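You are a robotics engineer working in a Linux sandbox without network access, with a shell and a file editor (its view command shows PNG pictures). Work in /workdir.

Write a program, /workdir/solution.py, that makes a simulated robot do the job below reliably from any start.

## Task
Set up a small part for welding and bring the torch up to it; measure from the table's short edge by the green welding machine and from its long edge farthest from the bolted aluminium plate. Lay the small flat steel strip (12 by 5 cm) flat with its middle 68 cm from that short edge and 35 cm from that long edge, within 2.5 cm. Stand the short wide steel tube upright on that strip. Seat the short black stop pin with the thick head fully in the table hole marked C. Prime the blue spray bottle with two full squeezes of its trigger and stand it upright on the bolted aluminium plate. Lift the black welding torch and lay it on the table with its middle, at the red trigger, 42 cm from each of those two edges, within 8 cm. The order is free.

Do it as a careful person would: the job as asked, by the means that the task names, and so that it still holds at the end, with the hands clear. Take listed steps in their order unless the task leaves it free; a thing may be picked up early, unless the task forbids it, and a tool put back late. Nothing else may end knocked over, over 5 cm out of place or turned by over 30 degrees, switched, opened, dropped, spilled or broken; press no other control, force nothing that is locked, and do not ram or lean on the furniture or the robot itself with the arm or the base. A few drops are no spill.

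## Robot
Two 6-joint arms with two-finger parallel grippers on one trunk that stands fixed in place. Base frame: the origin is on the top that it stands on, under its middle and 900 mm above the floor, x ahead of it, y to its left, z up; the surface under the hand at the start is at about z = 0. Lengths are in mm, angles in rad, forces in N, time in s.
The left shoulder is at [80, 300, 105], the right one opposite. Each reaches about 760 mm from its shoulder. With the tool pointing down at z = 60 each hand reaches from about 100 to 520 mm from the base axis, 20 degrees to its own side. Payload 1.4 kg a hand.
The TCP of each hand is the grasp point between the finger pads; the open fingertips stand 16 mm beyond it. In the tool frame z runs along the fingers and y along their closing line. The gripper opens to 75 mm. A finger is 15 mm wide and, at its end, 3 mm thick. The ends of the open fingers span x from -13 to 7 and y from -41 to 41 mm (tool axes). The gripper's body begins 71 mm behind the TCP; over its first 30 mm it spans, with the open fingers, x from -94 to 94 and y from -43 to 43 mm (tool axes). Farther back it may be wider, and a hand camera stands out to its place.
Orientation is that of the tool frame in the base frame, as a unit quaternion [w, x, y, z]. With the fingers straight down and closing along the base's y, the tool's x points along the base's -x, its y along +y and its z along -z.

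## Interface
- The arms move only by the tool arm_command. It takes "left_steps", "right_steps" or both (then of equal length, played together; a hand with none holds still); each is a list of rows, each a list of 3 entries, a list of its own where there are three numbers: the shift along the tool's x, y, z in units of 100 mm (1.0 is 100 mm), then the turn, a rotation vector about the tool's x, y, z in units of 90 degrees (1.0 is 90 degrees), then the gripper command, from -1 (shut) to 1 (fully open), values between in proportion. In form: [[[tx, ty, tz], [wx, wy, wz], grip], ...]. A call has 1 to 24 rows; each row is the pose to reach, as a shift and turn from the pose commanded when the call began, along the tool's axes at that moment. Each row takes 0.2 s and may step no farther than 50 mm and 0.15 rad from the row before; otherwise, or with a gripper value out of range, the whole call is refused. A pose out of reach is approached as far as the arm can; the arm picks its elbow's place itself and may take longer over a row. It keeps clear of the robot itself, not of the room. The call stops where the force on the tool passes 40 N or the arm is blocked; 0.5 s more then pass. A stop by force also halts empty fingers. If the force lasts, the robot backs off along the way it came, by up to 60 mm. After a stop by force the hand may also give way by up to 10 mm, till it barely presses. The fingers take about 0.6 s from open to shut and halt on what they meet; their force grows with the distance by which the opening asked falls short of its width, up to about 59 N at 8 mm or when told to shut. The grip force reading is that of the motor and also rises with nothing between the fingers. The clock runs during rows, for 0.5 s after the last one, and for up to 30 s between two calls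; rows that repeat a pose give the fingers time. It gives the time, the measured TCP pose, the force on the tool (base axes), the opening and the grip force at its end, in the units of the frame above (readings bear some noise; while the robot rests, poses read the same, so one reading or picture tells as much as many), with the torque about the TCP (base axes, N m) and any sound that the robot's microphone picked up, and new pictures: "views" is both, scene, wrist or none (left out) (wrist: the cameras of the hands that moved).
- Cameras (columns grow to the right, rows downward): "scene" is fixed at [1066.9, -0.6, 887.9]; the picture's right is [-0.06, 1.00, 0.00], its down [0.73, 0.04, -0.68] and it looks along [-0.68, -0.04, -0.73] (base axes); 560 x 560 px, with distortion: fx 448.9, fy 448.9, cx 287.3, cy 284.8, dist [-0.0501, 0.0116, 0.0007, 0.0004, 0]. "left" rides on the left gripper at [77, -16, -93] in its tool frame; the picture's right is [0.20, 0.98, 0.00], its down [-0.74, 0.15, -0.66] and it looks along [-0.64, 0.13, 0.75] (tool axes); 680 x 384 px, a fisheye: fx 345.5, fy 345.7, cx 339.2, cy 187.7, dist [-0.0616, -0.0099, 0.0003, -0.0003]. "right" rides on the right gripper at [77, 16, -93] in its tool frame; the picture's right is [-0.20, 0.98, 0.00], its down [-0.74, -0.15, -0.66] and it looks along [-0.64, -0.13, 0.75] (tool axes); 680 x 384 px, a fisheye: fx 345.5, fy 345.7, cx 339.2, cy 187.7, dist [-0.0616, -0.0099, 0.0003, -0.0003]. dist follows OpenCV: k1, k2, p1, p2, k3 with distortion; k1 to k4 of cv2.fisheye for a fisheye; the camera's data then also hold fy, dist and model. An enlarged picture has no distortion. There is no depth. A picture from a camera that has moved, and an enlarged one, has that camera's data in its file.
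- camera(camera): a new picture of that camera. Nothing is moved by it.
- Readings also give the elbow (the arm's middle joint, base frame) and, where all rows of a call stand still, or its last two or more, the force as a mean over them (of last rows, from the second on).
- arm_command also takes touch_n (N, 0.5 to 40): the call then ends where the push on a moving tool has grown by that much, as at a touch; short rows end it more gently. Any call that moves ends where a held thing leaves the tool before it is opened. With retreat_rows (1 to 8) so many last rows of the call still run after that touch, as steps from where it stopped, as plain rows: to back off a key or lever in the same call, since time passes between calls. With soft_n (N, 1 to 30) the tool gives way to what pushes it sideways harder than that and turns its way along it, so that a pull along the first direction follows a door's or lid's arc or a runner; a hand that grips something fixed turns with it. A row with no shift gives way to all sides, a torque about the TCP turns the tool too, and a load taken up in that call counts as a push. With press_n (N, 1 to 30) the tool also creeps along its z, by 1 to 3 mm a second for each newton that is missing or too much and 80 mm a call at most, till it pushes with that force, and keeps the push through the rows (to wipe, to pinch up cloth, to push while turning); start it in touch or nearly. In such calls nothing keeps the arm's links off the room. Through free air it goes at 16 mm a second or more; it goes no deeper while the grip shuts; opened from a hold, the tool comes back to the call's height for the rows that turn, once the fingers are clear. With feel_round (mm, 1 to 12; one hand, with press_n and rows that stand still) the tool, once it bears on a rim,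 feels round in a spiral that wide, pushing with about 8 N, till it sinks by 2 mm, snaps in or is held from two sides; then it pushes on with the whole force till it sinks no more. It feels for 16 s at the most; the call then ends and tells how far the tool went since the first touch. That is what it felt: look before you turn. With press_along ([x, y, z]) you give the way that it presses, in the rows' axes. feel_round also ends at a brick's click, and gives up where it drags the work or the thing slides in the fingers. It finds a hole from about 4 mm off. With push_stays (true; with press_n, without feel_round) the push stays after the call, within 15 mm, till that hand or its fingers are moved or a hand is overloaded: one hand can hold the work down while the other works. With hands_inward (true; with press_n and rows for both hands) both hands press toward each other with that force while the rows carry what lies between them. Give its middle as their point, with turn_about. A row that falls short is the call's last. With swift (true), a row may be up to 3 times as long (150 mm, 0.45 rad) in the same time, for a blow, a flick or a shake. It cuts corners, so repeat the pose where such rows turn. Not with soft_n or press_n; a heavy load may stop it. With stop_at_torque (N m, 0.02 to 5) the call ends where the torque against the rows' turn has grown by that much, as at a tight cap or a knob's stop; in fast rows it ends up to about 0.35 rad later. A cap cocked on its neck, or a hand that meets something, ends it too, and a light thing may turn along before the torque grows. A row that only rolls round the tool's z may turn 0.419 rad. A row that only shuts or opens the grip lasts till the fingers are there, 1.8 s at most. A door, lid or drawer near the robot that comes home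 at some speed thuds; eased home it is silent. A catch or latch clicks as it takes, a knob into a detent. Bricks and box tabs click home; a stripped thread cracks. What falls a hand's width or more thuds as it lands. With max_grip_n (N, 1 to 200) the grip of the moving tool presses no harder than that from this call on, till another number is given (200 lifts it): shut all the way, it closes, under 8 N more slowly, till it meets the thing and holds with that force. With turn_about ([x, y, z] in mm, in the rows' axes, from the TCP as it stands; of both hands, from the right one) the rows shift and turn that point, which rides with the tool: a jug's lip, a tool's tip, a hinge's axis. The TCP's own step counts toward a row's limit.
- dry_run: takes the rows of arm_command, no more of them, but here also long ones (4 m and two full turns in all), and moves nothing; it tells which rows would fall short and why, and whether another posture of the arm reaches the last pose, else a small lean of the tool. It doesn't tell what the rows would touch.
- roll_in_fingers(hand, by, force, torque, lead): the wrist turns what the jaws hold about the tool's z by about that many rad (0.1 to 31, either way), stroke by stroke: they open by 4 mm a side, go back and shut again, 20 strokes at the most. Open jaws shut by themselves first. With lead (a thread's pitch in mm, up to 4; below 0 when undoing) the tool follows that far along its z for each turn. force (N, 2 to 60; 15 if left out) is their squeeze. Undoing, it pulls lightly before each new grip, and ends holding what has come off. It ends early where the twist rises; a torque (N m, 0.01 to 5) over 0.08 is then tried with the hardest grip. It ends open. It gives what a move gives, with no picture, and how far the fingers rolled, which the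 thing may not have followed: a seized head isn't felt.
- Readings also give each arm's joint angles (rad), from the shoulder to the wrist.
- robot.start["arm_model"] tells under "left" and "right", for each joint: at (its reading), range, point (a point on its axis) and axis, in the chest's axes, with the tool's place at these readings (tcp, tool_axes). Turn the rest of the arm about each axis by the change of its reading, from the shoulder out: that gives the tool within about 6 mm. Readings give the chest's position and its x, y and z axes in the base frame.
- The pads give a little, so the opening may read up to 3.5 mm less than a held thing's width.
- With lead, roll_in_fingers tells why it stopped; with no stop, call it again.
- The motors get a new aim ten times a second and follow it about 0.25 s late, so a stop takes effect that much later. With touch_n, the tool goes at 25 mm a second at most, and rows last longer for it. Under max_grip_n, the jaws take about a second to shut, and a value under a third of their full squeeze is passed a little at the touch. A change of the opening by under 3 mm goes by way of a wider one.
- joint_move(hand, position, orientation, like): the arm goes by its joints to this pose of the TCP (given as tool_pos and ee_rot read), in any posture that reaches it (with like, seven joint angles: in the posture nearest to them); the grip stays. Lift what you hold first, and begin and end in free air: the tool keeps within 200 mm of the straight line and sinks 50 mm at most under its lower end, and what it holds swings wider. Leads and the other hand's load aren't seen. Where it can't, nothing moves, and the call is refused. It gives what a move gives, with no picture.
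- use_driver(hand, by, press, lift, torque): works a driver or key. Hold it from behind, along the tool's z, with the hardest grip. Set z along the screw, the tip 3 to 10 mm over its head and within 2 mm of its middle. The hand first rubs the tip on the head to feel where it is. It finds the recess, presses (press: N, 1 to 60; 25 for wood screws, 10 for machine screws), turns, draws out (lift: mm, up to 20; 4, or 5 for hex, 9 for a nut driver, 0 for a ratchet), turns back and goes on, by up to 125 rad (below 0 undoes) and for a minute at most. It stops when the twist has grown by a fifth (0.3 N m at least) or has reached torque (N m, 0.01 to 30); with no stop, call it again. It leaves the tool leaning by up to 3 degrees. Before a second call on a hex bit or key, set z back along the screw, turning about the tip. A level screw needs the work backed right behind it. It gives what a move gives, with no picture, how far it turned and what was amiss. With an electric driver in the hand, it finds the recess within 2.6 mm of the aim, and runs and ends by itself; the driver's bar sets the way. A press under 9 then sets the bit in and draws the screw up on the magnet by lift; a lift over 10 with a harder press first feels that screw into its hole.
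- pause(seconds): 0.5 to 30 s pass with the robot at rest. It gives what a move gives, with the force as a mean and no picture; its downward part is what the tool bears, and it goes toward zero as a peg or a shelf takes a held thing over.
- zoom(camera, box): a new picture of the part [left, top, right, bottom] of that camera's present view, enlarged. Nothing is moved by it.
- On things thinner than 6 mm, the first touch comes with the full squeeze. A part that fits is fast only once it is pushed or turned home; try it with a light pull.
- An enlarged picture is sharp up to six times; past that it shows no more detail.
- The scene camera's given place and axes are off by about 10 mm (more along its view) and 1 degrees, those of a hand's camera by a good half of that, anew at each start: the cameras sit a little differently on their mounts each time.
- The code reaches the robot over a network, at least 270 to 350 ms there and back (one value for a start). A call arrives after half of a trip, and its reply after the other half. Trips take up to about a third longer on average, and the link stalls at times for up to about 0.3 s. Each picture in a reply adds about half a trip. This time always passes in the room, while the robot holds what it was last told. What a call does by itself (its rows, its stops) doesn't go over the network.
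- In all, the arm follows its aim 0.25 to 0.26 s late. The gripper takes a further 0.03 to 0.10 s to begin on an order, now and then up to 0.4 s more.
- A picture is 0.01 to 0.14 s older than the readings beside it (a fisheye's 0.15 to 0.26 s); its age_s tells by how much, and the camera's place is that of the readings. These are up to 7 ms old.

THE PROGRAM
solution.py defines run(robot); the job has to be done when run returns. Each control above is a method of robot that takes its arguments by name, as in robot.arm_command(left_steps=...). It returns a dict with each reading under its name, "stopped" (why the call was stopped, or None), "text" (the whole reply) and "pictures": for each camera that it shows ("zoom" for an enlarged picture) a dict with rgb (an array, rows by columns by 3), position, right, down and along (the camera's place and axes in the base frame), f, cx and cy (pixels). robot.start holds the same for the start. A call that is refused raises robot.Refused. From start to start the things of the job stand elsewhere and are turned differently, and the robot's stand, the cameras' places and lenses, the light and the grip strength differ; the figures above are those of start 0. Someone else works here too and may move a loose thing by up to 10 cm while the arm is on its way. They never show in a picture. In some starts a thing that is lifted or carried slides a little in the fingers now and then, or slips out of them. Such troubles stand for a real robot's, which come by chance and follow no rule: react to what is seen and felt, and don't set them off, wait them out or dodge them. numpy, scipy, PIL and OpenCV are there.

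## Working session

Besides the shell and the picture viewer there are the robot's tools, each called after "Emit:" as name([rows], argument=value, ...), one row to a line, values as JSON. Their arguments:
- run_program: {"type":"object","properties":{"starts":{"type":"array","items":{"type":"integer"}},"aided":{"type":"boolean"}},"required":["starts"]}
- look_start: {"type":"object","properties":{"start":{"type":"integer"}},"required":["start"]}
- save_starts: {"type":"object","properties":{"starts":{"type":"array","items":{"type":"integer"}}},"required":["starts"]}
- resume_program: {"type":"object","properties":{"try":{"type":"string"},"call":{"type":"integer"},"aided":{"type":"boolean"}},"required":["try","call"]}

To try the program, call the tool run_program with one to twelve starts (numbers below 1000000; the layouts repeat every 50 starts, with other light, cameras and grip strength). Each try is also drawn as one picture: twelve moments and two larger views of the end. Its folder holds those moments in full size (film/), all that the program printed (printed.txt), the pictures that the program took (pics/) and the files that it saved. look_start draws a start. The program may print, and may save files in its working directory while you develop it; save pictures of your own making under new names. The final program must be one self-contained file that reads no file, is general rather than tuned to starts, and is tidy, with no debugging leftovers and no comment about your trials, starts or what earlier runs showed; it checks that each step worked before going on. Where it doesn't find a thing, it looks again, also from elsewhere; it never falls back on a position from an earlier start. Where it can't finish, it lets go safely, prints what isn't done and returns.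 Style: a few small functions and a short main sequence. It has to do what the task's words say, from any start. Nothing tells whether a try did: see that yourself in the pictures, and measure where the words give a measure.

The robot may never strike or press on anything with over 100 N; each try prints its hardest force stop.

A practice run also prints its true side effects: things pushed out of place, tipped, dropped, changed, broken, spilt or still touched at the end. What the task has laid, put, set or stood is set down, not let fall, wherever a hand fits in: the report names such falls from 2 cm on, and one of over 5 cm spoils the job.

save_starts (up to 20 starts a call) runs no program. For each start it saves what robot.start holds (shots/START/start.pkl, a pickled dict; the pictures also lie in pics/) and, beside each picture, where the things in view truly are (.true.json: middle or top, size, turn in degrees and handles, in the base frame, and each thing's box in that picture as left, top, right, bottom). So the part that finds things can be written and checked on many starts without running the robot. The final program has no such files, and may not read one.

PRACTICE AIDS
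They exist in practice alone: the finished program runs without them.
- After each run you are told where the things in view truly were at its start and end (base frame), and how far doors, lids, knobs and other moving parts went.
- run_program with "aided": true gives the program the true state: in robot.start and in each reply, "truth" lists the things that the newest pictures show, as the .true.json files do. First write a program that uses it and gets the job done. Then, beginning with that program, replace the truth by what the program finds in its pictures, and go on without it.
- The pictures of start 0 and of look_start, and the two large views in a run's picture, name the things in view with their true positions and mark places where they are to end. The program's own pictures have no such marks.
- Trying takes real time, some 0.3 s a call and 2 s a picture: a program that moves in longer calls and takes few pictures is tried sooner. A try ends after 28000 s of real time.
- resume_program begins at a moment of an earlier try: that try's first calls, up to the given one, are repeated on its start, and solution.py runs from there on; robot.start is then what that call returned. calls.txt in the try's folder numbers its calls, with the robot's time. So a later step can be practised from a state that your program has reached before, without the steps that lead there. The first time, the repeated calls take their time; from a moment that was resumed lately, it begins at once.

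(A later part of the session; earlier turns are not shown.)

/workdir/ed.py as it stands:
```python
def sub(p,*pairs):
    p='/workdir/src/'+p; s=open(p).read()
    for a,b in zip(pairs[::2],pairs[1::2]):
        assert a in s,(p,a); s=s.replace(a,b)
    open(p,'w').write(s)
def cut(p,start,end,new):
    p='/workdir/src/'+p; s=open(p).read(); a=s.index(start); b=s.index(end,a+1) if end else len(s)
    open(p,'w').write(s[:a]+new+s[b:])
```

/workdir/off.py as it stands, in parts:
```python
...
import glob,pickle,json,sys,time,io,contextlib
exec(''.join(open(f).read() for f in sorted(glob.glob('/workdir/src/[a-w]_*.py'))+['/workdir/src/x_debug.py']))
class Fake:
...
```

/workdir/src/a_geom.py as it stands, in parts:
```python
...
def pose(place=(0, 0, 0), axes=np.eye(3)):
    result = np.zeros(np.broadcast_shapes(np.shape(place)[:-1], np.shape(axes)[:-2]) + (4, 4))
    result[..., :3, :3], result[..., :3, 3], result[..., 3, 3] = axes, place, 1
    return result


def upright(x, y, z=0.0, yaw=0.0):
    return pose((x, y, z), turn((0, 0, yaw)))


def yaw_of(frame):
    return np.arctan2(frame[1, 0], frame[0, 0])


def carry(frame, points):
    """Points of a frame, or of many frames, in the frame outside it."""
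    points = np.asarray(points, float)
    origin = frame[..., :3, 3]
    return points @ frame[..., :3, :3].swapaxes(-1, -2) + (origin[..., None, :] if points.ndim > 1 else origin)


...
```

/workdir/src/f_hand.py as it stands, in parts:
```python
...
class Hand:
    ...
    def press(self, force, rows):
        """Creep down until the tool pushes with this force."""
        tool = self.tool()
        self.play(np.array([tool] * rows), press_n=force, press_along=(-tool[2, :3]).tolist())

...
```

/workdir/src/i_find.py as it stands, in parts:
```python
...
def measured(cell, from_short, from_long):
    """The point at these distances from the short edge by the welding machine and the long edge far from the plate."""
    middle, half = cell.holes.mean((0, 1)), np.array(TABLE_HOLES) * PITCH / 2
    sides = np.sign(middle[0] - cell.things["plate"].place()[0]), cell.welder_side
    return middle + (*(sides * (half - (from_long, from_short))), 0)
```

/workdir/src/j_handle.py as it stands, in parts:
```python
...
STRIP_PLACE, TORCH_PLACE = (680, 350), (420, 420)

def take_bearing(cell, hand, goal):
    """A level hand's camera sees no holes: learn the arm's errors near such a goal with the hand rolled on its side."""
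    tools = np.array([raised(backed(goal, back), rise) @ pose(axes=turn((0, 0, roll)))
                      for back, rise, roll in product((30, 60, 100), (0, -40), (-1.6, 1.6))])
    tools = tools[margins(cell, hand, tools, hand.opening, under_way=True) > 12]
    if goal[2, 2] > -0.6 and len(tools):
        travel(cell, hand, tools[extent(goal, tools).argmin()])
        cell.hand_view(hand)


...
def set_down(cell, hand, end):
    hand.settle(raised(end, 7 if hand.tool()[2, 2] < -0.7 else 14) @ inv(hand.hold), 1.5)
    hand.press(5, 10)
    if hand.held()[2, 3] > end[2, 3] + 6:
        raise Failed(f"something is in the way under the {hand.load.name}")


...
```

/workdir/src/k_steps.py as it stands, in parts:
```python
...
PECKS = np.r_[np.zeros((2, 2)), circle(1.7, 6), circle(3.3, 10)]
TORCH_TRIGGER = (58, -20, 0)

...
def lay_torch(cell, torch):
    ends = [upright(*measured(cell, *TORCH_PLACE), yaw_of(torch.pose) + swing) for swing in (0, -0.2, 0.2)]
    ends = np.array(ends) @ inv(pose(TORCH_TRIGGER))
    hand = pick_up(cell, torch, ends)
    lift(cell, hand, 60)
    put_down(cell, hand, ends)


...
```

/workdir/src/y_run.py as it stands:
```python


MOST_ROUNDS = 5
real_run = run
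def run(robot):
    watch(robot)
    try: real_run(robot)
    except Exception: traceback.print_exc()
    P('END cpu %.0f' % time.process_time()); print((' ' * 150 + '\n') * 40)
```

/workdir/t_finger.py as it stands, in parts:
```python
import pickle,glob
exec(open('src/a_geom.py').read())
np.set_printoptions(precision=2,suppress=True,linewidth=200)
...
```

View /workdir/viz/a.png

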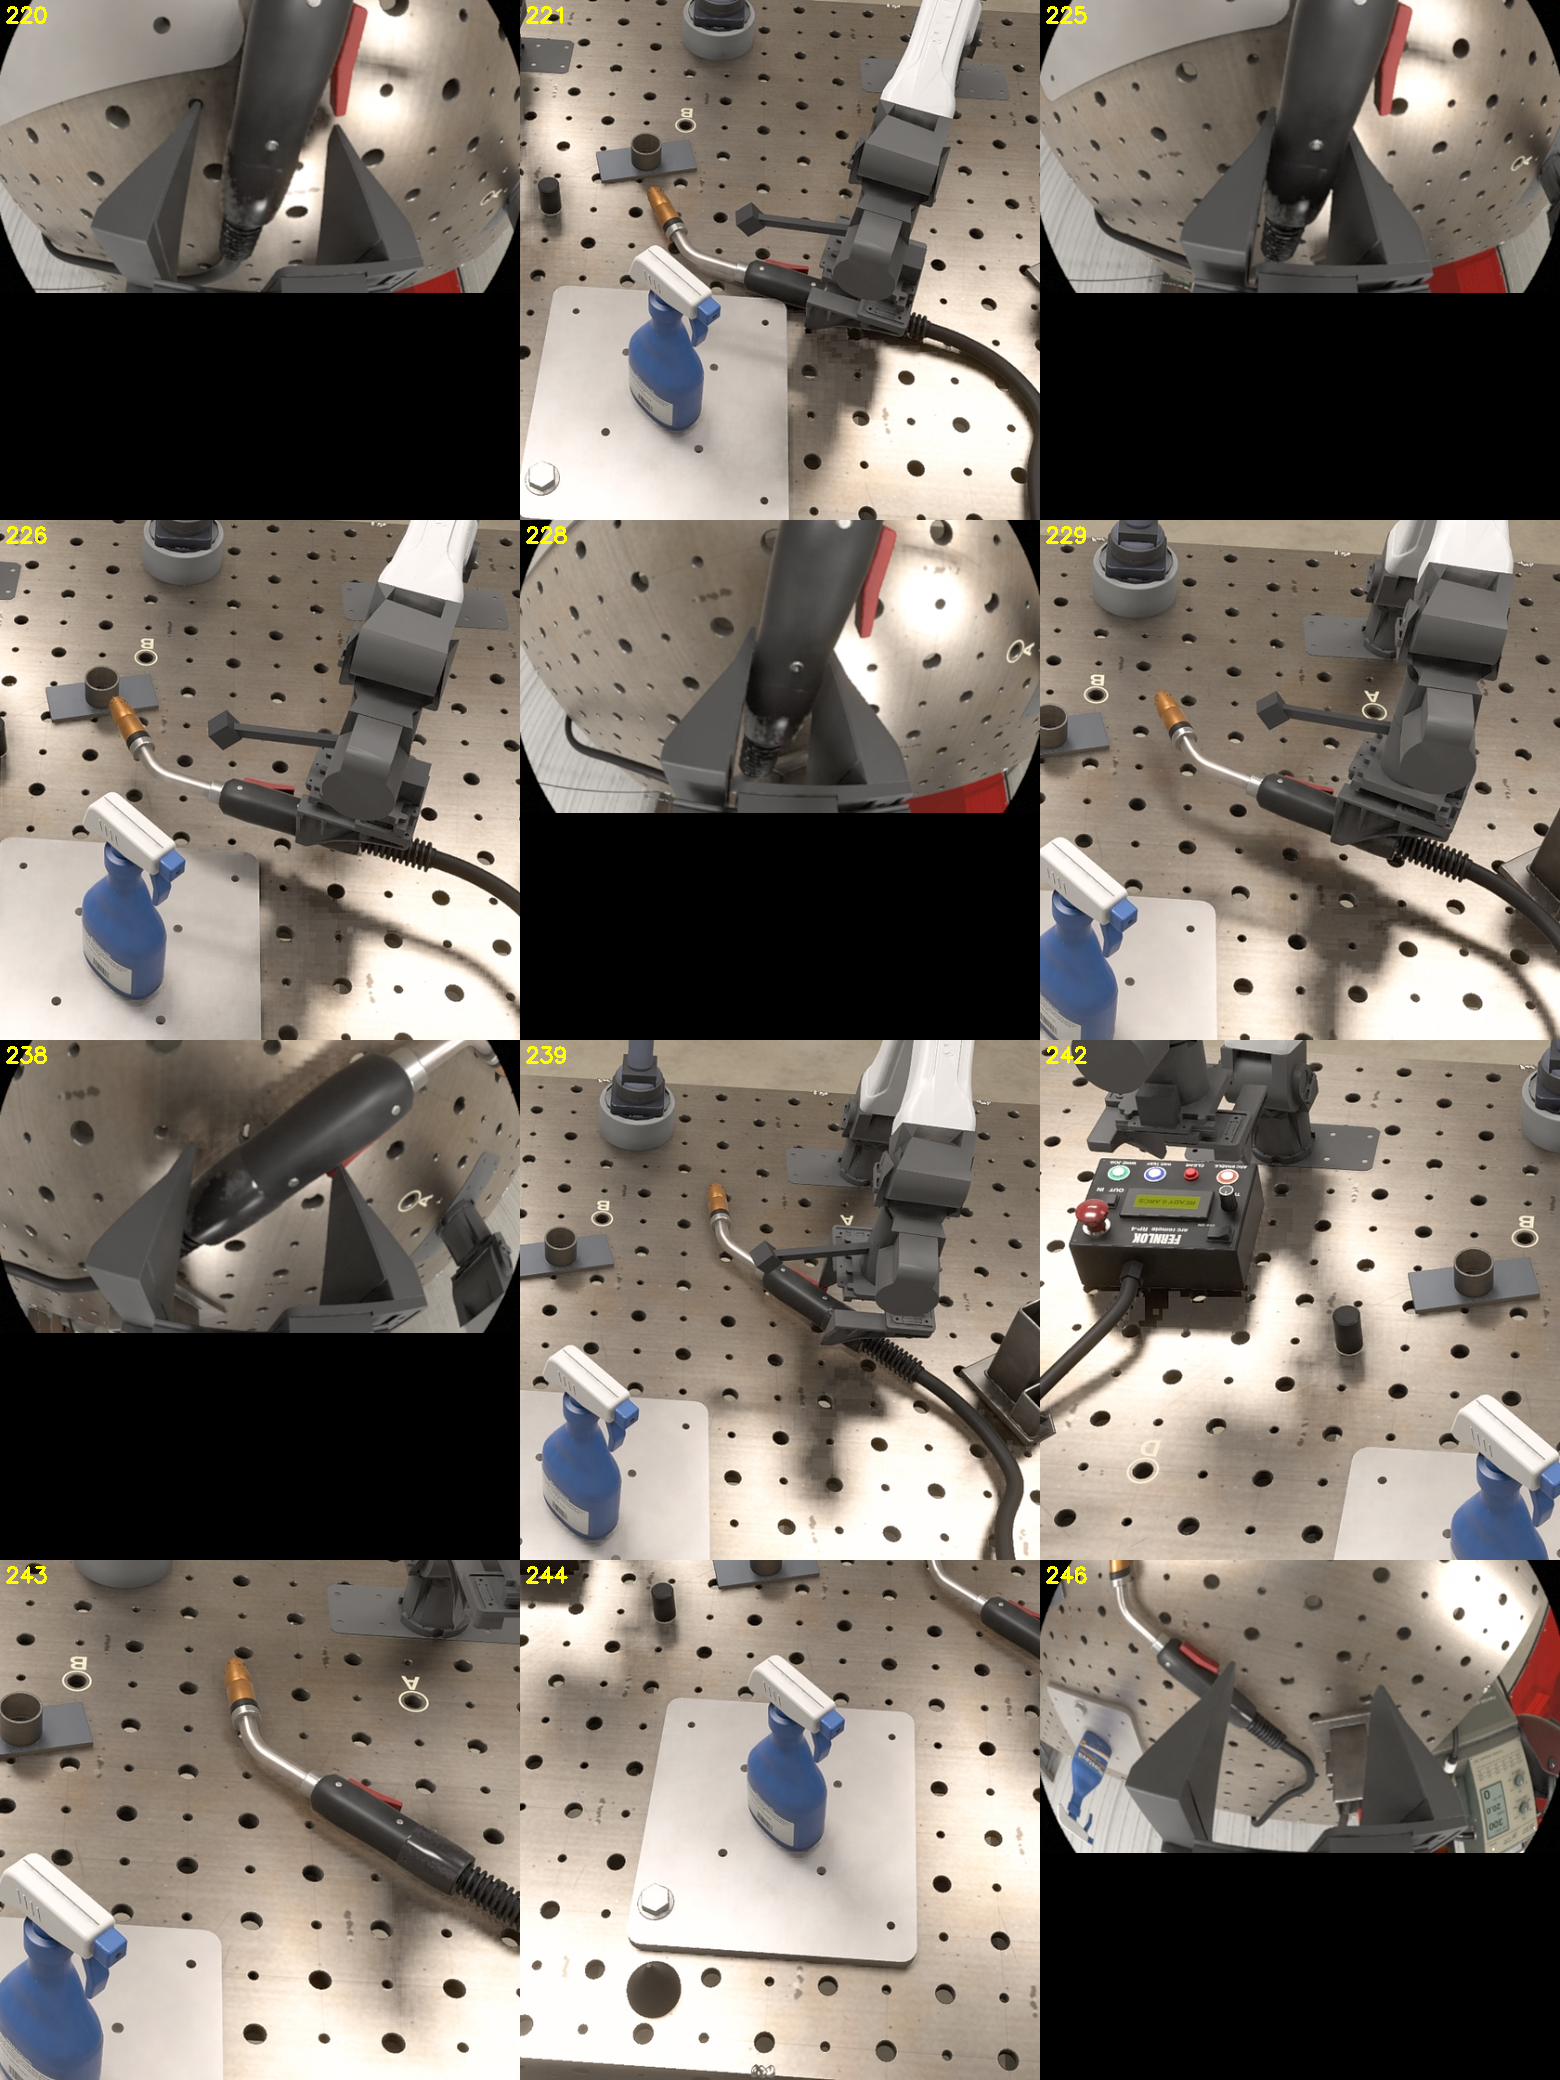

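View /workdir/runs/019_start0/film/11_629s.png

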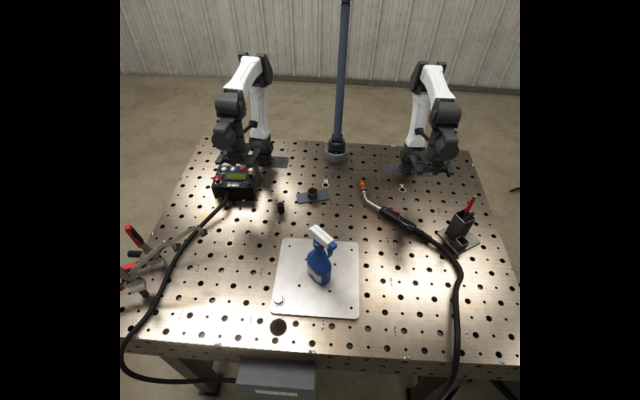

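```bash
cd /workdir && python3 - <<'EOF'
from ed import *
sub('k_steps.py','TORCH_TRIGGER = (58, -20, 0)','TORCH_TRIGGER, TORCH_TAIL = (58, -20, 0), (-230, 0, 0)',
'''    ends = [upright(*measured(cell, *TORCH_PLACE), yaw_of(torch.pose) + swing) for swing in (0, -0.2, 0.2)]
    ends = np.array(ends) @ inv(pose(TORCH_TRIGGER))
''','''    """Swing the torch about its stiff cable, so that the cable lies much as it did and doesn't pull it away."""
    place = measured(cell, *TORCH_PLACE)
    yaw = bearing(place - carry(torch.pose, TORCH_TAIL)) - bearing(np.subtract(TORCH_TRIGGER, TORCH_TAIL))
    ends = np.array([upright(*place, yaw + swing) for swing in (0, -0.05, 0.05)]) @ inv(pose(TORCH_TRIGGER))
''')
sub('a_geom.py','''def yaw_of(frame):
    return np.arctan2(frame[1, 0], frame[0, 0])
''','''def bearing(vector):
    return np.arctan2(vector[1], vector[0])


def yaw_of(frame):
    return bearing(frame[:, 0])
''')
sub('j_handle.py','hand.press(5, 10)','hand.press(7, 10)')
import re
for f in ('j_handle.py','x_debug.py'):
    p='/workdir/src/'+f; s=open(p).read().replace('take_bearing','learn_near'); open(p,'w').write(s)
EOF
./build.sh src/x_debug.py src/y_run.py && echo ok
```

```text
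ok
```

Emit:
run_program(starts=[1,2,3,4,6,7], aided=true)

```text
start 1: the program ran to its end; ended at 645 s after 264 calls; force stops 0; side effects: none; picture: runs/020_start1/film.png
truly, at the start (base frame, mm): welding torch middle [404.0, 38.0, 17.0], turned 118.0 degrees; welding table top [300.0, -60.0, 0.0], turned -90.0 degrees; short stop pin middle [230.0, -50.0, 32.0], turned -90.0 degrees; fixture hole marked C top [332.0, -237.0, -22.0], turned -90.0 degrees; steel coupon middle [343.0, -212.0, 3.0], turned 0.0 degrees; tube offcut middle [151.0, -193.0, 15.0], turned 2.0 degrees; anti-spatter spray middle [394.0, -356.0, 112.0], turned 156.0 degrees; anti-spatter spray trigger middle [422.0, -369.0, 180.0], turned to -0.0 degrees (shut 0.0, open 20.0); aluminium adapter plate top [596.0, -76.0, 13.0], turned -90.0 degrees; pliers handle middle [420.0, 372.0, 125.0], turned to 0.1 degrees (shut 0.0, open 24.0); welding pliers middle [390.0, 380.0, 107.0], turned -13.0 degrees; torch nozzle middle [337.0, -103.0, 17.0], turned 118.0 degrees; steel tool stand middle [403.0, 391.0, 59.0], turned -58.0 degrees; pendant power switch middle [262.0, -364.0, 64.0], turned to 12.0 degrees (shut -12.0, open 12.0); torch trigger middle [414.0, 41.0, 17.0], turned to -0.0 degrees (shut 0.0, open 9.0); voltage trim knob middle [222.0, -364.0, 71.0], turned to -0.0 degrees (shut -90.0, open 90.0)
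truly, at the end (base frame, mm): welding torch middle [322.0, 135.0, 17.0], turned 96.0 degrees; welding table top [300.0, -60.0, 0.0], turned -90.0 degrees; short stop pin middle [332.0, -238.0, 10.0], turned -90.0 degrees; fixture hole marked C top [332.0, -237.0, -22.0], turned -90.0 degrees; steel coupon middle [250.0, -131.0, 3.0], turned 15.0 degrees; tube offcut middle [251.0, -132.0, 21.0], turned 2.0 degrees; anti-spatter spray middle [593.0, -92.0, 125.0], turned 168.0 degrees; anti-spatter spray trigger middle [623.0, -99.0, 193.0], turned to -0.0 degrees (shut 0.0, open 20.0); aluminium adapter plate top [596.0, -76.0, 13.0], turned -90.0 degrees; voltage trim knob middle [222.0, -364.0, 71.0], turned to -0.0 degrees (shut -90.0, open 90.0); pendant power switch middle [262.0, -364.0, 64.0], turned to 12.0 degrees (shut -12.0, open 12.0); arc enable button middle [182.0, -374.0, 61.0], slid to -0.0 (shut 0.0, open 2.0); clear button middle [183.0, -409.0, 63.0], slid to -0.0 (shut 0.0, open 2.0); control pendant middle [231.0, -425.0, 33.0], turned -88.0 degrees; gas test button middle [185.0, -444.0, 61.0], slid to -0.0 (shut 0.0, open 2.0); emergency stop button middle [262.0, -479.0, 79.0], slid to 0.0 (shut 0.0, open 5.0)
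truly, parts that move: anti-spatter spray trigger turns from 0 (shut) to 20 (open) degrees: -0 at the start, -0 to 20 on the way, -0 at the end; pliers handle turns from 0 (shut) to 24 (open) degrees: 0.1 at the start, 0.1 to 0.1 on the way, 0.1 at the end; pendant power switch turns from -12 (shut) to 12 (open) degrees: 12 at the start, 12 to 12 on the way, 12 at the end; torch trigger turns from 0 (shut) to 9 (open) degrees: -0 at the start, -0 to -0 on the way, -0 at the end; voltage trim knob turns from -90 (shut) to 90 (open) degrees: -0 at the start, -0 to -0 on the way, -0 at the end; emergency stop button slides from 0 (shut) to 5 (open) mm: 0 at the start, 0 to 0 on the way, 0 at the end; jog direction switch turns from -12 (shut) to 12 (open) degrees: -12 at the start, -12 to -12 on the way, -12 at the end; arc enable button slides from 0 (shut) to 2 (open) mm: -0 at the start, -0 to -0 on the way, -0 at the end

start 2: the program ran to its end; ended at 811 s after 312 calls; force stops 0; side effects: mig pliers jaw was changed; picture: runs/020_start2/film.png
truly, at the start (base frame, mm): welding torch middle [404.0, 38.0, 17.0], turned 118.0 degrees; welding table top [300.0, -60.0, 0.0], turned -90.0 degrees; short stop pin middle [230.0, -50.0, 32.0], turned -90.0 degrees; fixture hole marked C top [332.0, -237.0, -22.0], turned -90.0 degrees; steel coupon middle [277.0, -209.0, 3.0], turned 0.0 degrees; tube offcut middle [165.0, -225.0, 15.0], turned 91.0 degrees; anti-spatter spray middle [413.0, -242.0, 112.0], turned -178.0 degrees; anti-spatter spray trigger middle [444.0, -241.0, 180.0], turned to -0.0 degrees (shut 0.0, open 20.0); aluminium adapter plate top [596.0, -76.0, 13.0], turned -90.0 degrees; pliers handle middle [420.0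, 372.0, 125.0], turned to 0.1 degrees (shut 0.0, open 24.0); welding pliers middle [390.0, 380.0, 107.0], turned -13.0 degrees; pendant power switch middle [262.0, -364.0, 64.0], turned to 12.0 degrees (shut -12.0, open 12.0); emergency stop button middle [262.0, -479.0, 79.0], slid to 0.0 (shut 0.0, open 5.0); low bench clamp pad middle [509.0, -449.0, 88.0], turned to -0.0 degrees (shut -25.0, open 35.0); steel tool stand middle [403.0, 391.0, 59.0], turned -58.0 degrees; voltage trim knob middle [222.0, -364.0, 71.0], turned to -0.0 degrees (shut -90.0, open 90.0)
truly, at the end (base frame, mm): welding torch middle [404.0, 38.0, 17.0], turned 118.0 degrees; welding table top [300.0, -60.0, 0.0], turned -90.0 degrees; short stop pin middle [332.0, -237.0, 10.0], turned -89.0 degrees; fixture hole marked C top [332.0, -237.0, -22.0], turned -90.0 degrees; steel coupon middle [250.0, -131.0, 3.0], turned 15.0 degrees; tube offcut middle [248.0, -130.0, 21.0], turned 90.0 degrees; anti-spatter spray middle [603.0, -86.0, 125.0], turned -172.0 degrees; anti-spatter spray trigger middle [634.0, -82.0, 193.0], turned to -0.0 degrees (shut 0.0, open 20.0); aluminium adapter plate top [596.0, -76.0, 13.0], turned -90.0 degrees; voltage trim knob middle [222.0, -364.0, 71.0], turned to -0.0 degrees (shut -90.0, open 90.0); pendant power switch middle [262.0, -364.0, 64.0], turned to 12.0 degrees (shut -12.0, open 12.0); arc enable button middle [182.0, -374.0, 61.0], slid to -0.0 (shut 0.0, open 2.0); clear button middle [183.0, -409.0, 63.0], slid to -0.0 (shut 0.0, open 2.0); control pendant middle [231.0, -425.0, 33.0], turned -88.0 degrees; gas test button middle [185.0, -444.0, 61.0], slid to -0.0 (shut 0.0, open 2.0); emergency stop button middle [262.0, -479.0, 79.0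], slid to 0.0 (shut 0.0, open 5.0)
truly, parts that move: anti-spatter spray trigger turns from 0 (shut) to 20 (open) degrees: -0 at the start, -0 to 20 on the way, -0 at the end; pliers handle turns from 0 (shut) to 24 (open) degrees: 0.1 at the start, 0.1 to 9.6 on the way, 9.6 at the end; pendant power switch turns from -12 (shut) to 12 (open) degrees: 12 at the start, 12 to 12 on the way, 12 at the end; emergency stop button slides from 0 (shut) to 5 (open) mm: 0 at the start, 0 to 0 on the way, 0 at the end; low bench clamp pad turns from -25 (shut) to 35 (open) degrees: -0 at the start, -0 to -0 on the way, -0 at the end; voltage trim knob turns from -90 (shut) to 90 (open) degrees: -0 at the start, -0 to -0 on the way, -0 at the end; jog direction switch turns from -12 (shut) to 12 (open) degrees: -12 at the start, -12 to -12 on the way, -12 at the end; arc enable button slides from 0 (shut) to 2 (open) mm: -0 at the start, -0 to -0 on the way, -0 at the end

start 3: the program ran to its end; ended at 804 s after 322 calls; force stops 0; side effects: none; picture: runs/020_start3/film.png
truly, at the start (base frame, mm): welding torch middle [404.0, 138.0, 17.0], turned 118.0 degrees; welding table top [300.0, 40.0, 0.0], turned -90.0 degrees; short stop pin middle [230.0, 50.0, 32.0], turned -90.0 degrees; fixture hole marked C top [332.0, -137.0, -22.0], turned -90.0 degrees; steel coupon middle [332.0, -118.0, 3.0], turned 0.0 degrees; tube offcut middle [261.0, -152.0, 15.0], turned -87.0 degrees; anti-spatter spray middle [414.0, -303.0, 112.0], turned -115.0 degrees; anti-spatter spray trigger middle [427.0, -276.0, 180.0], turned to -0.0 degrees (shut 0.0, open 20.0); aluminium adapter plate top [596.0, 24.0, 13.0], turned -90.0 degrees; pendant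 power switch middle [262.0, -264.0, 64.0], turned to 12.0 degrees (shut -12.0, open 12.0); voltage trim knob middle [222.0, -264.0, 71.0], turned to -0.0 degrees (shut -90.0, open 90.0); arc enable button middle [182.0, -274.0, 61.0], slid to -0.0 (shut 0.0, open 2.0); control pendant middle [231.0, -325.0, 33.0], turned -88.0 degrees; clear button middle [183.0, -309.0, 63.0], slid to -0.0 (shut 0.0, open 2.0); emergency stop button middle [262.0, -379.0, 79.0], slid to 0.0 (shut 0.0, open 5.0); gas test button middle [185.0, -344.0, 61.0], slid to -0.0 (shut 0.0, open 2.0)
truly, at the end (base frame, mm): welding torch middle [317.0, 234.0, 17.0], turned 96.0 degrees; welding table top [300.0, 40.0, 0.0], turned -90.0 degrees; short stop pin middle [332.0, -137.0, 10.0], turned -90.0 degrees; fixture hole marked C top [332.0, -137.0, -22.0], turned -90.0 degrees; steel coupon middle [251.0, -30.0, 3.0], turned 15.0 degrees; tube offcut middle [251.0, -30.0, 21.0], turned -87.0 degrees; anti-spatter spray middle [592.0, 27.0, 125.0], turned -143.0 degrees; anti-spatter spray trigger middle [616.0, 46.0, 193.0], turned to -0.0 degrees (shut 0.0, open 20.0); aluminium adapter plate top [596.0, 24.0, 13.0], turned -90.0 degrees; emergency stop button middle [262.0, -379.0, 79.0], slid to 0.0 (shut 0.0, open 5.0); voltage trim knob middle [222.0, -264.0, 71.0], turned to -0.0 degrees (shut -90.0, open 90.0); clear button middle [183.0, -309.0, 63.0], slid to -0.0 (shut 0.0, open 2.0); gas test button middle [185.0, -344.0, 61.0], slid to -0.0 (shut 0.0, open 2.0); jog direction switch middle [227.0, -380.0, 64.0], turned to -12.0 degrees (shut -12.0, open 12.0); pendant power switch middle [262.0, -264.0, 64.0], turned to 12.0 degrees (shut -12.0, open 12.0); arc enable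 button middle [182.0, -274.0, 61.0], slid to -0.0 (shut 0.0, open 2.0)
truly, parts that move: anti-spatter spray trigger turns from 0 (shut) to 20 (open) degrees: -0 at the start, -0 to 20 on the way, -0 at the end; pendant power switch turns from -12 (shut) to 12 (open) degrees: 12 at the start, 12 to 12 on the way, 12 at the end; voltage trim knob turns from -90 (shut) to 90 (open) degrees: -0 at the start, -0 to -0 on the way, -0 at the end; arc enable button slides from 0 (shut) to 2 (open) mm: -0 at the start, -0 to -0 on the way, -0 at the end; clear button slides from 0 (shut) to 2 (open) mm: -0 at the start, -0 to -0 on the way, -0 at the end; emergency stop button slides from 0 (shut) to 5 (open) mm: 0 at the start, 0 to 0 on the way, 0 at the end; gas test button slides from 0 (shut) to 2 (open) mm: -0 at the start, -0 to -0 on the way, -0 at the end; jog direction switch turns from -12 (shut) to 12 (open) degrees: -12 at the start, -12 to -12 on the way, -12 at the end

start 4: the program ran to its end; ended at 1045 s after 480 calls; force stops 0; side effects: none; picture: runs/020_start4/film.png
truly, at the start (base frame, mm): welding torch middle [404.0, 38.0, 17.0], turned 118.0 degrees; welding table top [300.0, -60.0, 0.0], turned -90.0 degrees; short stop pin middle [230.0, -50.0, 32.0], turned -90.0 degrees; fixture hole marked C top [332.0, -237.0, -22.0], turned -90.0 degrees; steel coupon middle [241.0, -218.0, 3.0], turned 0.0 degrees; tube offcut middle [180.0, -210.0, 15.0], turned -90.0 degrees; anti-spatter spray middle [385.0, -334.0, 112.0], turned 135.0 degrees; anti-spatter spray trigger middle [407.0, -356.0, 180.0], turned to -0.0 degrees (shut 0.0, open 20.0); aluminium adapter plate top [596.0, -76.0, 13.0], turned -90.0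 degrees; pliers handle middle [420.0, 372.0, 125.0], turned to 0.1 degrees (shut 0.0, open 24.0); welding pliers middle [390.0, 380.0, 107.0], turned -13.0 degrees; torch nozzle middle [337.0, -103.0, 17.0], turned 118.0 degrees; steel tool stand middle [403.0, 391.0, 59.0], turned -58.0 degrees; pendant power switch middle [262.0, -364.0, 64.0], turned to 12.0 degrees (shut -12.0, open 12.0); torch trigger middle [414.0, 41.0, 17.0], turned to -0.0 degrees (shut 0.0, open 9.0); voltage trim knob middle [222.0, -364.0, 71.0], turned to -0.0 degrees (shut -90.0, open 90.0)
truly, at the end (base frame, mm): welding torch middle [313.0, 131.0, 17.0], turned 97.0 degrees; welding table top [300.0, -60.0, 0.0], turned -90.0 degrees; short stop pin middle [332.0, -238.0, 10.0], turned -89.0 degrees; fixture hole marked C top [332.0, -237.0, -22.0], turned -90.0 degrees; steel coupon middle [250.0, -130.0, 3.0], turned 15.0 degrees; tube offcut middle [250.0, -130.0, 21.0], turned -91.0 degrees; anti-spatter spray middle [591.0, -92.0, 125.0], turned 165.0 degrees; anti-spatter spray trigger middle [621.0, -100.0, 193.0], turned to -0.0 degrees (shut 0.0, open 20.0); voltage trim knob middle [222.0, -364.0, 71.0], turned to -0.0 degrees (shut -90.0, open 90.0); pendant power switch middle [262.0, -364.0, 64.0], turned to 12.0 degrees (shut -12.0, open 12.0); arc enable button middle [182.0, -374.0, 61.0], slid to -0.0 (shut 0.0, open 2.0); clear button middle [183.0, -409.0, 63.0], slid to -0.0 (shut 0.0, open 2.0); control pendant middle [231.0, -425.0, 33.0], turned -88.0 degrees; gas test button middle [185.0, -444.0, 61.0], slid to -0.0 (shut 0.0, open 2.0); welding pliers middle [390.0, 380.0, 107.0], turned -13.0 degrees; emergency stop button middle [262.0, -479.0, 79.0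], slid to 0.0 (shut 0.0, open 5.0)
truly, parts that move: anti-spatter spray trigger turns from 0 (shut) to 20 (open) degrees: -0 at the start, -0 to 20 on the way, -0 at the end; pliers handle turns from 0 (shut) to 24 (open) degrees: 0.1 at the start, 0.1 to 0.1 on the way, 0.1 at the end; pendant power switch turns from -12 (shut) to 12 (open) degrees: 12 at the start, 12 to 12 on the way, 12 at the end; torch trigger turns from 0 (shut) to 9 (open) degrees: -0 at the start, -0 to -0 on the way, -0 at the end; voltage trim knob turns from -90 (shut) to 90 (open) degrees: -0 at the start, -0 to -0 on the way, -0 at the end; arc enable button slides from 0 (shut) to 2 (open) mm: -0 at the start, -0 to -0 on the way, -0 at the end; clear button slides from 0 (shut) to 2 (open) mm: -0 at the start, -0 to -0 on the way, -0 at the end; gas test button slides from 0 (shut) to 2 (open) mm: -0 at the start, -0 to -0 on the way, -0 at the end

start 6: the program ran to its end; ended at 761 s after 284 calls; force stops 0; side effects: none; picture: runs/020_start6/film.png
truly, at the start (base frame, mm): welding torch middle [404.0, 88.0, 17.0], turned 118.0 degrees; welding table top [300.0, -10.0, 0.0], turned -90.0 degrees; short stop pin middle [230.0, 0.0, 32.0], turned -90.0 degrees; fixture hole marked C top [332.0, -187.0, -22.0], turned -90.0 degrees; steel coupon middle [239.0, -219.0, 3.0], turned 0.0 degrees; tube offcut middle [180.0, -160.0, 15.0], turned -90.0 degrees; anti-spatter spray middle [440.0, -240.0, 112.0], turned 150.0 degrees; anti-spatter spray trigger middle [467.0, -256.0, 180.0], turned to -0.0 degrees (shut 0.0, open 20.0); aluminium adapter plate top [596.0, -26.0, 13.0], turned -90.0 degrees; pendant power switch middle [262.0, -314.0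, 64.0], turned to 12.0 degrees (shut -12.0, open 12.0); voltage trim knob middle [222.0, -314.0, 71.0], turned to -0.0 degrees (shut -90.0, open 90.0); pliers handle middle [420.0, 422.0, 125.0], turned to 0.1 degrees (shut 0.0, open 24.0); welding pliers middle [390.0, 430.0, 107.0], turned -13.0 degrees; arc enable button middle [182.0, -324.0, 61.0], slid to -0.0 (shut 0.0, open 2.0); emergency stop button middle [262.0, -429.0, 79.0], slid to 0.0 (shut 0.0, open 5.0); control pendant middle [231.0, -375.0, 33.0], turned -88.0 degrees
truly, at the end (base frame, mm): welding torch middle [325.0, 183.0, 17.0], turned 97.0 degrees; welding table top [300.0, -10.0, 0.0], turned -90.0 degrees; short stop pin middle [332.0, -188.0, 10.0], turned -90.0 degrees; fixture hole marked C top [332.0, -187.0, -22.0], turned -90.0 degrees; steel coupon middle [249.0, -80.0, 3.0], turned 61.0 degrees; tube offcut middle [248.0, -80.0, 21.0], turned -90.0 degrees; anti-spatter spray middle [590.0, -43.0, 125.0], turned 166.0 degrees; anti-spatter spray trigger middle [620.0, -51.0, 193.0], turned to -0.0 degrees (shut 0.0, open 20.0); aluminium adapter plate top [596.0, -26.0, 13.0], turned -90.0 degrees; voltage trim knob middle [222.0, -314.0, 71.0], turned to -0.0 degrees (shut -90.0, open 90.0); pendant power switch middle [262.0, -314.0, 64.0], turned to 12.0 degrees (shut -12.0, open 12.0); arc enable button middle [182.0, -324.0, 61.0], slid to -0.0 (shut 0.0, open 2.0); clear button middle [183.0, -359.0, 63.0], slid to -0.0 (shut 0.0, open 2.0); gas test button middle [185.0, -394.0, 61.0], slid to -0.0 (shut 0.0, open 2.0); control pendant middle [231.0, -375.0, 33.0], turned -88.0 degrees; emergency stop button middle [262.0, -429.0, 79.0], slid to 0.0 (shut 0.0, open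 5.0)
truly, parts that move: anti-spatter spray trigger turns from 0 (shut) to 20 (open) degrees: -0 at the start, -0 to 20 on the way, -0 at the end; pendant power switch turns from -12 (shut) to 12 (open) degrees: 12 at the start, 12 to 12 on the way, 12 at the end; voltage trim knob turns from -90 (shut) to 90 (open) degrees: -0 at the start, -0 to -0 on the way, -0 at the end; pliers handle turns from 0 (shut) to 24 (open) degrees: 0.1 at the start, 0.1 to 0.1 on the way, 0.1 at the end; arc enable button slides from 0 (shut) to 2 (open) mm: -0 at the start, -0 to -0 on the way, -0 at the end; emergency stop button slides from 0 (shut) to 5 (open) mm: 0 at the start, 0 to 0 on the way, 0 at the end; clear button slides from 0 (shut) to 2 (open) mm: -0 at the start, -0 to -0 on the way, -0 at the end; gas test button slides from 0 (shut) to 2 (open) mm: -0 at the start, -0 to -0 on the way, -0 at the end

start 7: the program ran to its end; ended at 849 s after 353 calls; force stops 0; side effects: none; picture: runs/020_start7/film.png
truly, at the start (base frame, mm): welding torch middle [404.0, 88.0, 17.0], turned 118.0 degrees; welding table top [300.0, -10.0, 0.0], turned -90.0 degrees; short stop pin middle [230.0, 0.0, 32.0], turned -90.0 degrees; fixture hole marked C top [332.0, -187.0, -22.0], turned -90.0 degrees; steel coupon middle [340.0, -159.0, 3.0], turned 0.0 degrees; tube offcut middle [200.0, -214.0, 15.0], turned 88.0 degrees; anti-spatter spray middle [426.0, -318.0, 112.0], turned -1.0 degrees; anti-spatter spray trigger middle [395.0, -317.0, 180.0], turned to -0.0 degrees (shut 0.0, open 20.0); aluminium adapter plate top [596.0, -26.0, 13.0], turned -90.0 degrees; pliers handle middle [420.0, 422.0, 125.0], turned to 0.1 degrees (shut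 0.0, open 24.0); welding pliers middle [390.0, 430.0, 107.0], turned -13.0 degrees; steel tool stand middle [403.0, 441.0, 59.0], turned -58.0 degrees; pendant power switch middle [262.0, -314.0, 64.0], turned to 12.0 degrees (shut -12.0, open 12.0); voltage trim knob middle [222.0, -314.0, 71.0], turned to -0.0 degrees (shut -90.0, open 90.0); torch nozzle middle [337.0, -53.0, 17.0], turned 118.0 degrees; low bench clamp pad middle [509.0, -399.0, 88.0], turned to -0.0 degrees (shut -25.0, open 35.0)
truly, at the end (base frame, mm): welding torch middle [322.0, 186.0, 17.0], turned 96.0 degrees; welding table top [300.0, -10.0, 0.0], turned -90.0 degrees; short stop pin middle [332.0, -187.0, 10.0], turned -93.0 degrees; fixture hole marked C top [332.0, -187.0, -22.0], turned -90.0 degrees; steel coupon middle [249.0, -80.0, 3.0], turned 15.0 degrees; tube offcut middle [249.0, -79.0, 21.0], turned 88.0 degrees; anti-spatter spray middle [554.0, -39.0, 125.0], turned -8.0 degrees; anti-spatter spray trigger middle [524.0, -35.0, 193.0], turned to -0.0 degrees (shut 0.0, open 20.0); aluminium adapter plate top [596.0, -26.0, 13.0], turned -90.0 degrees; voltage trim knob middle [222.0, -314.0, 71.0], turned to -0.0 degrees (shut -90.0, open 90.0); pendant power switch middle [262.0, -314.0, 64.0], turned to 12.0 degrees (shut -12.0, open 12.0); arc enable button middle [182.0, -324.0, 61.0], slid to -0.0 (shut 0.0, open 2.0); clear button middle [183.0, -359.0, 63.0], slid to -0.0 (shut 0.0, open 2.0); gas test button middle [185.0, -394.0, 61.0], slid to -0.0 (shut 0.0, open 2.0); control pendant middle [231.0, -375.0, 33.0], turned -88.0 degrees; emergency stop button middle [262.0, -429.0, 79.0], slid to 0.0 (shut 0.0, open 5.0)
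truly, parts that move: anti-spatter spray trigger turns from 0 (shut) to 20 (open) degrees: -0 at the start, -0 to 20 on the way, -0 at the end; pliers handle turns from 0 (shut) to 24 (open) degrees: 0.1 at the start, 0.1 to 0.1 on the way, 0.1 at the end; pendant power switch turns from -12 (shut) to 12 (open) degrees: 12 at the start, 12 to 12 on the way, 12 at the end; voltage trim knob turns from -90 (shut) to 90 (open) degrees: -0 at the start, -0 to -0 on the way, -0 at the end; low bench clamp pad turns from -25 (shut) to 35 (open) degrees: -0 at the start, -0 to -0 on the way, -0 at the end; emergency stop button slides from 0 (shut) to 5 (open) mm: 0 at the start, 0 to 0 on the way, 0 at the end; arc enable button slides from 0 (shut) to 2 (open) mm: -0 at the start, -0 to -0 on the way, -0 at the end; clear button slides from 0 (shut) to 2 (open) mm: -0 at the start, -0 to -0 on the way, -0 at the end
```

```bash
cd /workdir; cat > lg.sh <<'EOF'
#!/bin/bash
# brief log: only the notable lines
for r in "$@"; do echo "== $r"; grep -v '^ *$' /workdir/runs/$r/printed.txt | grep -E "Looking|NOT|LOST|LYING|stop:|dry:|Trace|Error|END|green|NONE|bearing False|squeeze False|SLID|MOVED" | cut -c1-170; done
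EOF
chmod +x lg.sh; ./lg.sh 020_start{1,2,3,4,6,7}
```

```text
== 020_start1
#5 0s ['survey'] pendant LOST  searched
#28 135s green right 0.0001
#31 147s green left 0.0105
#70 252s bearing False
#264 644s END cpu 299
== 020_start2
#28 122s green right 0.0016
#32 135s green left 0.0026
Looking again: the bottle or its place is not to be seen
#54 200s green right 0.0005
#59 214s green left 0.0143
#95 311s bearing False
#260 631s grip torch NONE
#260 631s grip torch NONE
#260 631s grip torch NONE
#260 631s grip torch NONE
#260 631s grip torch NONE
Looking again: no hand can move the torch from where it is
#277 671s grip torch NONE
#277 671s grip torch NONE
#277 671s grip torch NONE
#277 671s grip torch NONE
#277 671s grip torch NONE
Looking again: no hand can move the torch from where it is
#294 740s grip torch NONE
#294 740s grip torch NONE
#294 740s grip torch NONE
#294 740s grip torch NONE
#294 740s grip torch NONE
Looking again: no hand can move the torch from where it is
#312 811s grip torch NONE
#312 811s grip torch NONE
#312 811s grip torch NONE
#312 811s grip torch NONE
#312 811s grip torch NONE
Looking again: no hand can move the torch from where it is
NOT done: lay the torch in its place
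#312 811s END cpu 528
== 020_start3
#25 121s green right 0.0000
#28 132s green left 0.0092
Looking again: the bottle can't be put down as it is held
#125 385s bearing False
#322 803s END cpu 385
== 020_start4
#30 130s green right 0.0016
#34 142s green left 0.0144
#85 252s bearing False
Looking again: no hand got to the trigger
#156 395s squeeze False
Looking again: the try to prime the bottle did not work out
#197 487s bearing False
Looking again: no hand got to the trigger
#260 622s bearing False
Looking again: no hand got to the trigger
#322 752s bearing False
#480 1045s END cpu 384
== 020_start6
#25 121s green right 0.0000
#28 132s green left 0.0096
   #115 stop: stopped in row 4 (right hand): the held thing left the tool; the comma []
Looking again: the right hand was stopped on its way
#284 760s END cpu 483
== 020_start7
#5 0s ['survey'] pendant LOST  searched
#25 132s green right 0.0000
#28 143s green left 0.0112
   #122 stop: stopped in row 5 (right hand): the held thing left the tool; the comma []
Looking again: the strip slipped out
Looking again: the pin slipped out
#353 849s END cpu 381
```

```bash
cd /workdir && grep -v '^ *$' runs/020_start2/printed.txt | grep -v "'survey'" | cut -c1-150 | head -60
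```

```text
origin error [ 1.  -4.5  0. ]
#6 40s route via 1
#13 43s route via 1
#19 71s route via 1
#25 88s route via 1
#28 122s green right 0.0016
#28 122s route via 1
#32 135s green left 0.0026
#32 135s route via 1
#34 144s survey: plate [-0.2 -0.   0. ] yaw 0.0 tilt None C None welder None False cpu 110
Looking again: the bottle or its place is not to be seen
#39 144s route via 1
#45 167s route via 1
#51 183s route via 1
#54 200s green right 0.0005
#54 200s route via 1
#56 209s route via 1
#59 214s green left 0.0143
#59 214s route via 1
#61 222s survey: plate [-0.2 -0.   0. ] yaw 0.0 tilt None C None welder 1 [-0. -0.  0.] cpu 144
#62 222s grip bottle right w 23 o 75 heading 2 lean 1.20 margin 20 end [572.  -90.8  13. ] 15 worth 17
#64 230s bearing True
#67 238s ['locate'] bottle found 0.66 [0.5 0.1 0.5] yaw -0.0 tilt 0 
#71 243s ['locate'] bottle found 0.70 [0.7 0.1 0.5] yaw -0.3 tilt 0 
#74 248s ['locate'] bottle found 0.74 [1.6 0.3 0.5] yaw 0.0 tilt 0 
#77 253s shut 23.8
#80 255s held bottle 23.8 0.69 [1.3 0.7 0.9] yaw 0.3 tilt 4 est tilt 3.9 tcp [ -2.3  -0.4 207.3]
#80 255s route via 1
#84 272s held bottle 23.8 0.73 [4.4 1.4 3.4] yaw 2.3 tilt 1 est tilt 2.4 tcp [ -9.5   1.5 207.8]
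#87 287s pressed 7 [587.  -84.9  17.6] [-1.9, -1.0, -1.2]
#92 291s ['locate'] bottle found 0.52 [-0.7 -0.3  0.5] yaw 2.9 tilt 0 searched
#95 311s bearing False
#98 317s ['locate'] bottle found 0.45 [-4.4 -0.9  0.5] yaw 3.2 tilt 0 searched
#104 333s ['locate'] bottle found 0.57 [-3.7  0.   0.5] yaw -0.8 tilt 0 
#111 341s ['locate'] bottle found 0.50 [-2.7  1.8  0.5] yaw -1.6 tilt 0 searched
   #117 heard click
#117 361s shut 41.2
#119 364s squeeze True
#121 364s ['locate'] bottle found 0.57 [-1.3  1.7  0.5] yaw -2.0 tilt 0 
   #125 heard click
#125 371s shut 39.7
#127 375s squeeze True
#129 375s ['locate'] bottle found 0.58 [-0.8  1.1  0.5] yaw -0.4 tilt 0 
#136 383s ['locate'] bottle found 0.48 [-1.6  0.1  0.5] yaw 0.3 tilt 0 searched
#138 400s grip strip right w 50 o 70 heading 90 lean 0.00 margin 10 end [ 250. -130.    0.] 105 worth 10
#138 400s route via 1
#142 407s ['locate'] strip found 0.90 [0.2 0.2 0. ] yaw 0.0 tilt 0 
#147 414s ['locate'] strip found 0.90 [0.2 0.2 0. ] yaw 0.1 tilt 0 
#151 420s ['locate'] strip found 0.88 [ 0.2 -0.   0. ] yaw 0.0 tilt 0 
#152 424s shut 49.6
#155 426s held strip 49.6 0.82 [-0.1 -0.3  0.4] yaw 0.1 tilt 0 est tilt 0.1 tcp [-0.1  0.3 16.3]
#155 426s route via 1
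#159 431s held strip 49.6 0.79 [-0.  -0.2 -0.1] yaw 0.4 tilt 0 est tilt 0.3 tcp [ 0.   0.2 16.3]
#161 438s pressed 7 [ 250.4 -131.3   -0.2] [0.8, 1.2, 5.9]
#166 442s ['locate'] strip found 0.89 [-0.2  0.   0. ] yaw 0.0 tilt 0 
#168 450s grip tube right w 38 o 64 heading 0 lean 0.00 margin 13 end [ 249.8 -131.     6. ] 0 worth 6
#171 455s ['locate'] tube found 0.67 [-0.2 -0.2  0. ] yaw 0.0 tilt 0 
#176 462s ['locate'] tube found 0.70 [ 0.  -0.3  0. ] yaw 0.0 tilt 0 
#180 468s ['locate'] tube found 0.64 [0.2 0.1 0. ] yaw 0.0 tilt 0 
#182 474s shut 37.0
```

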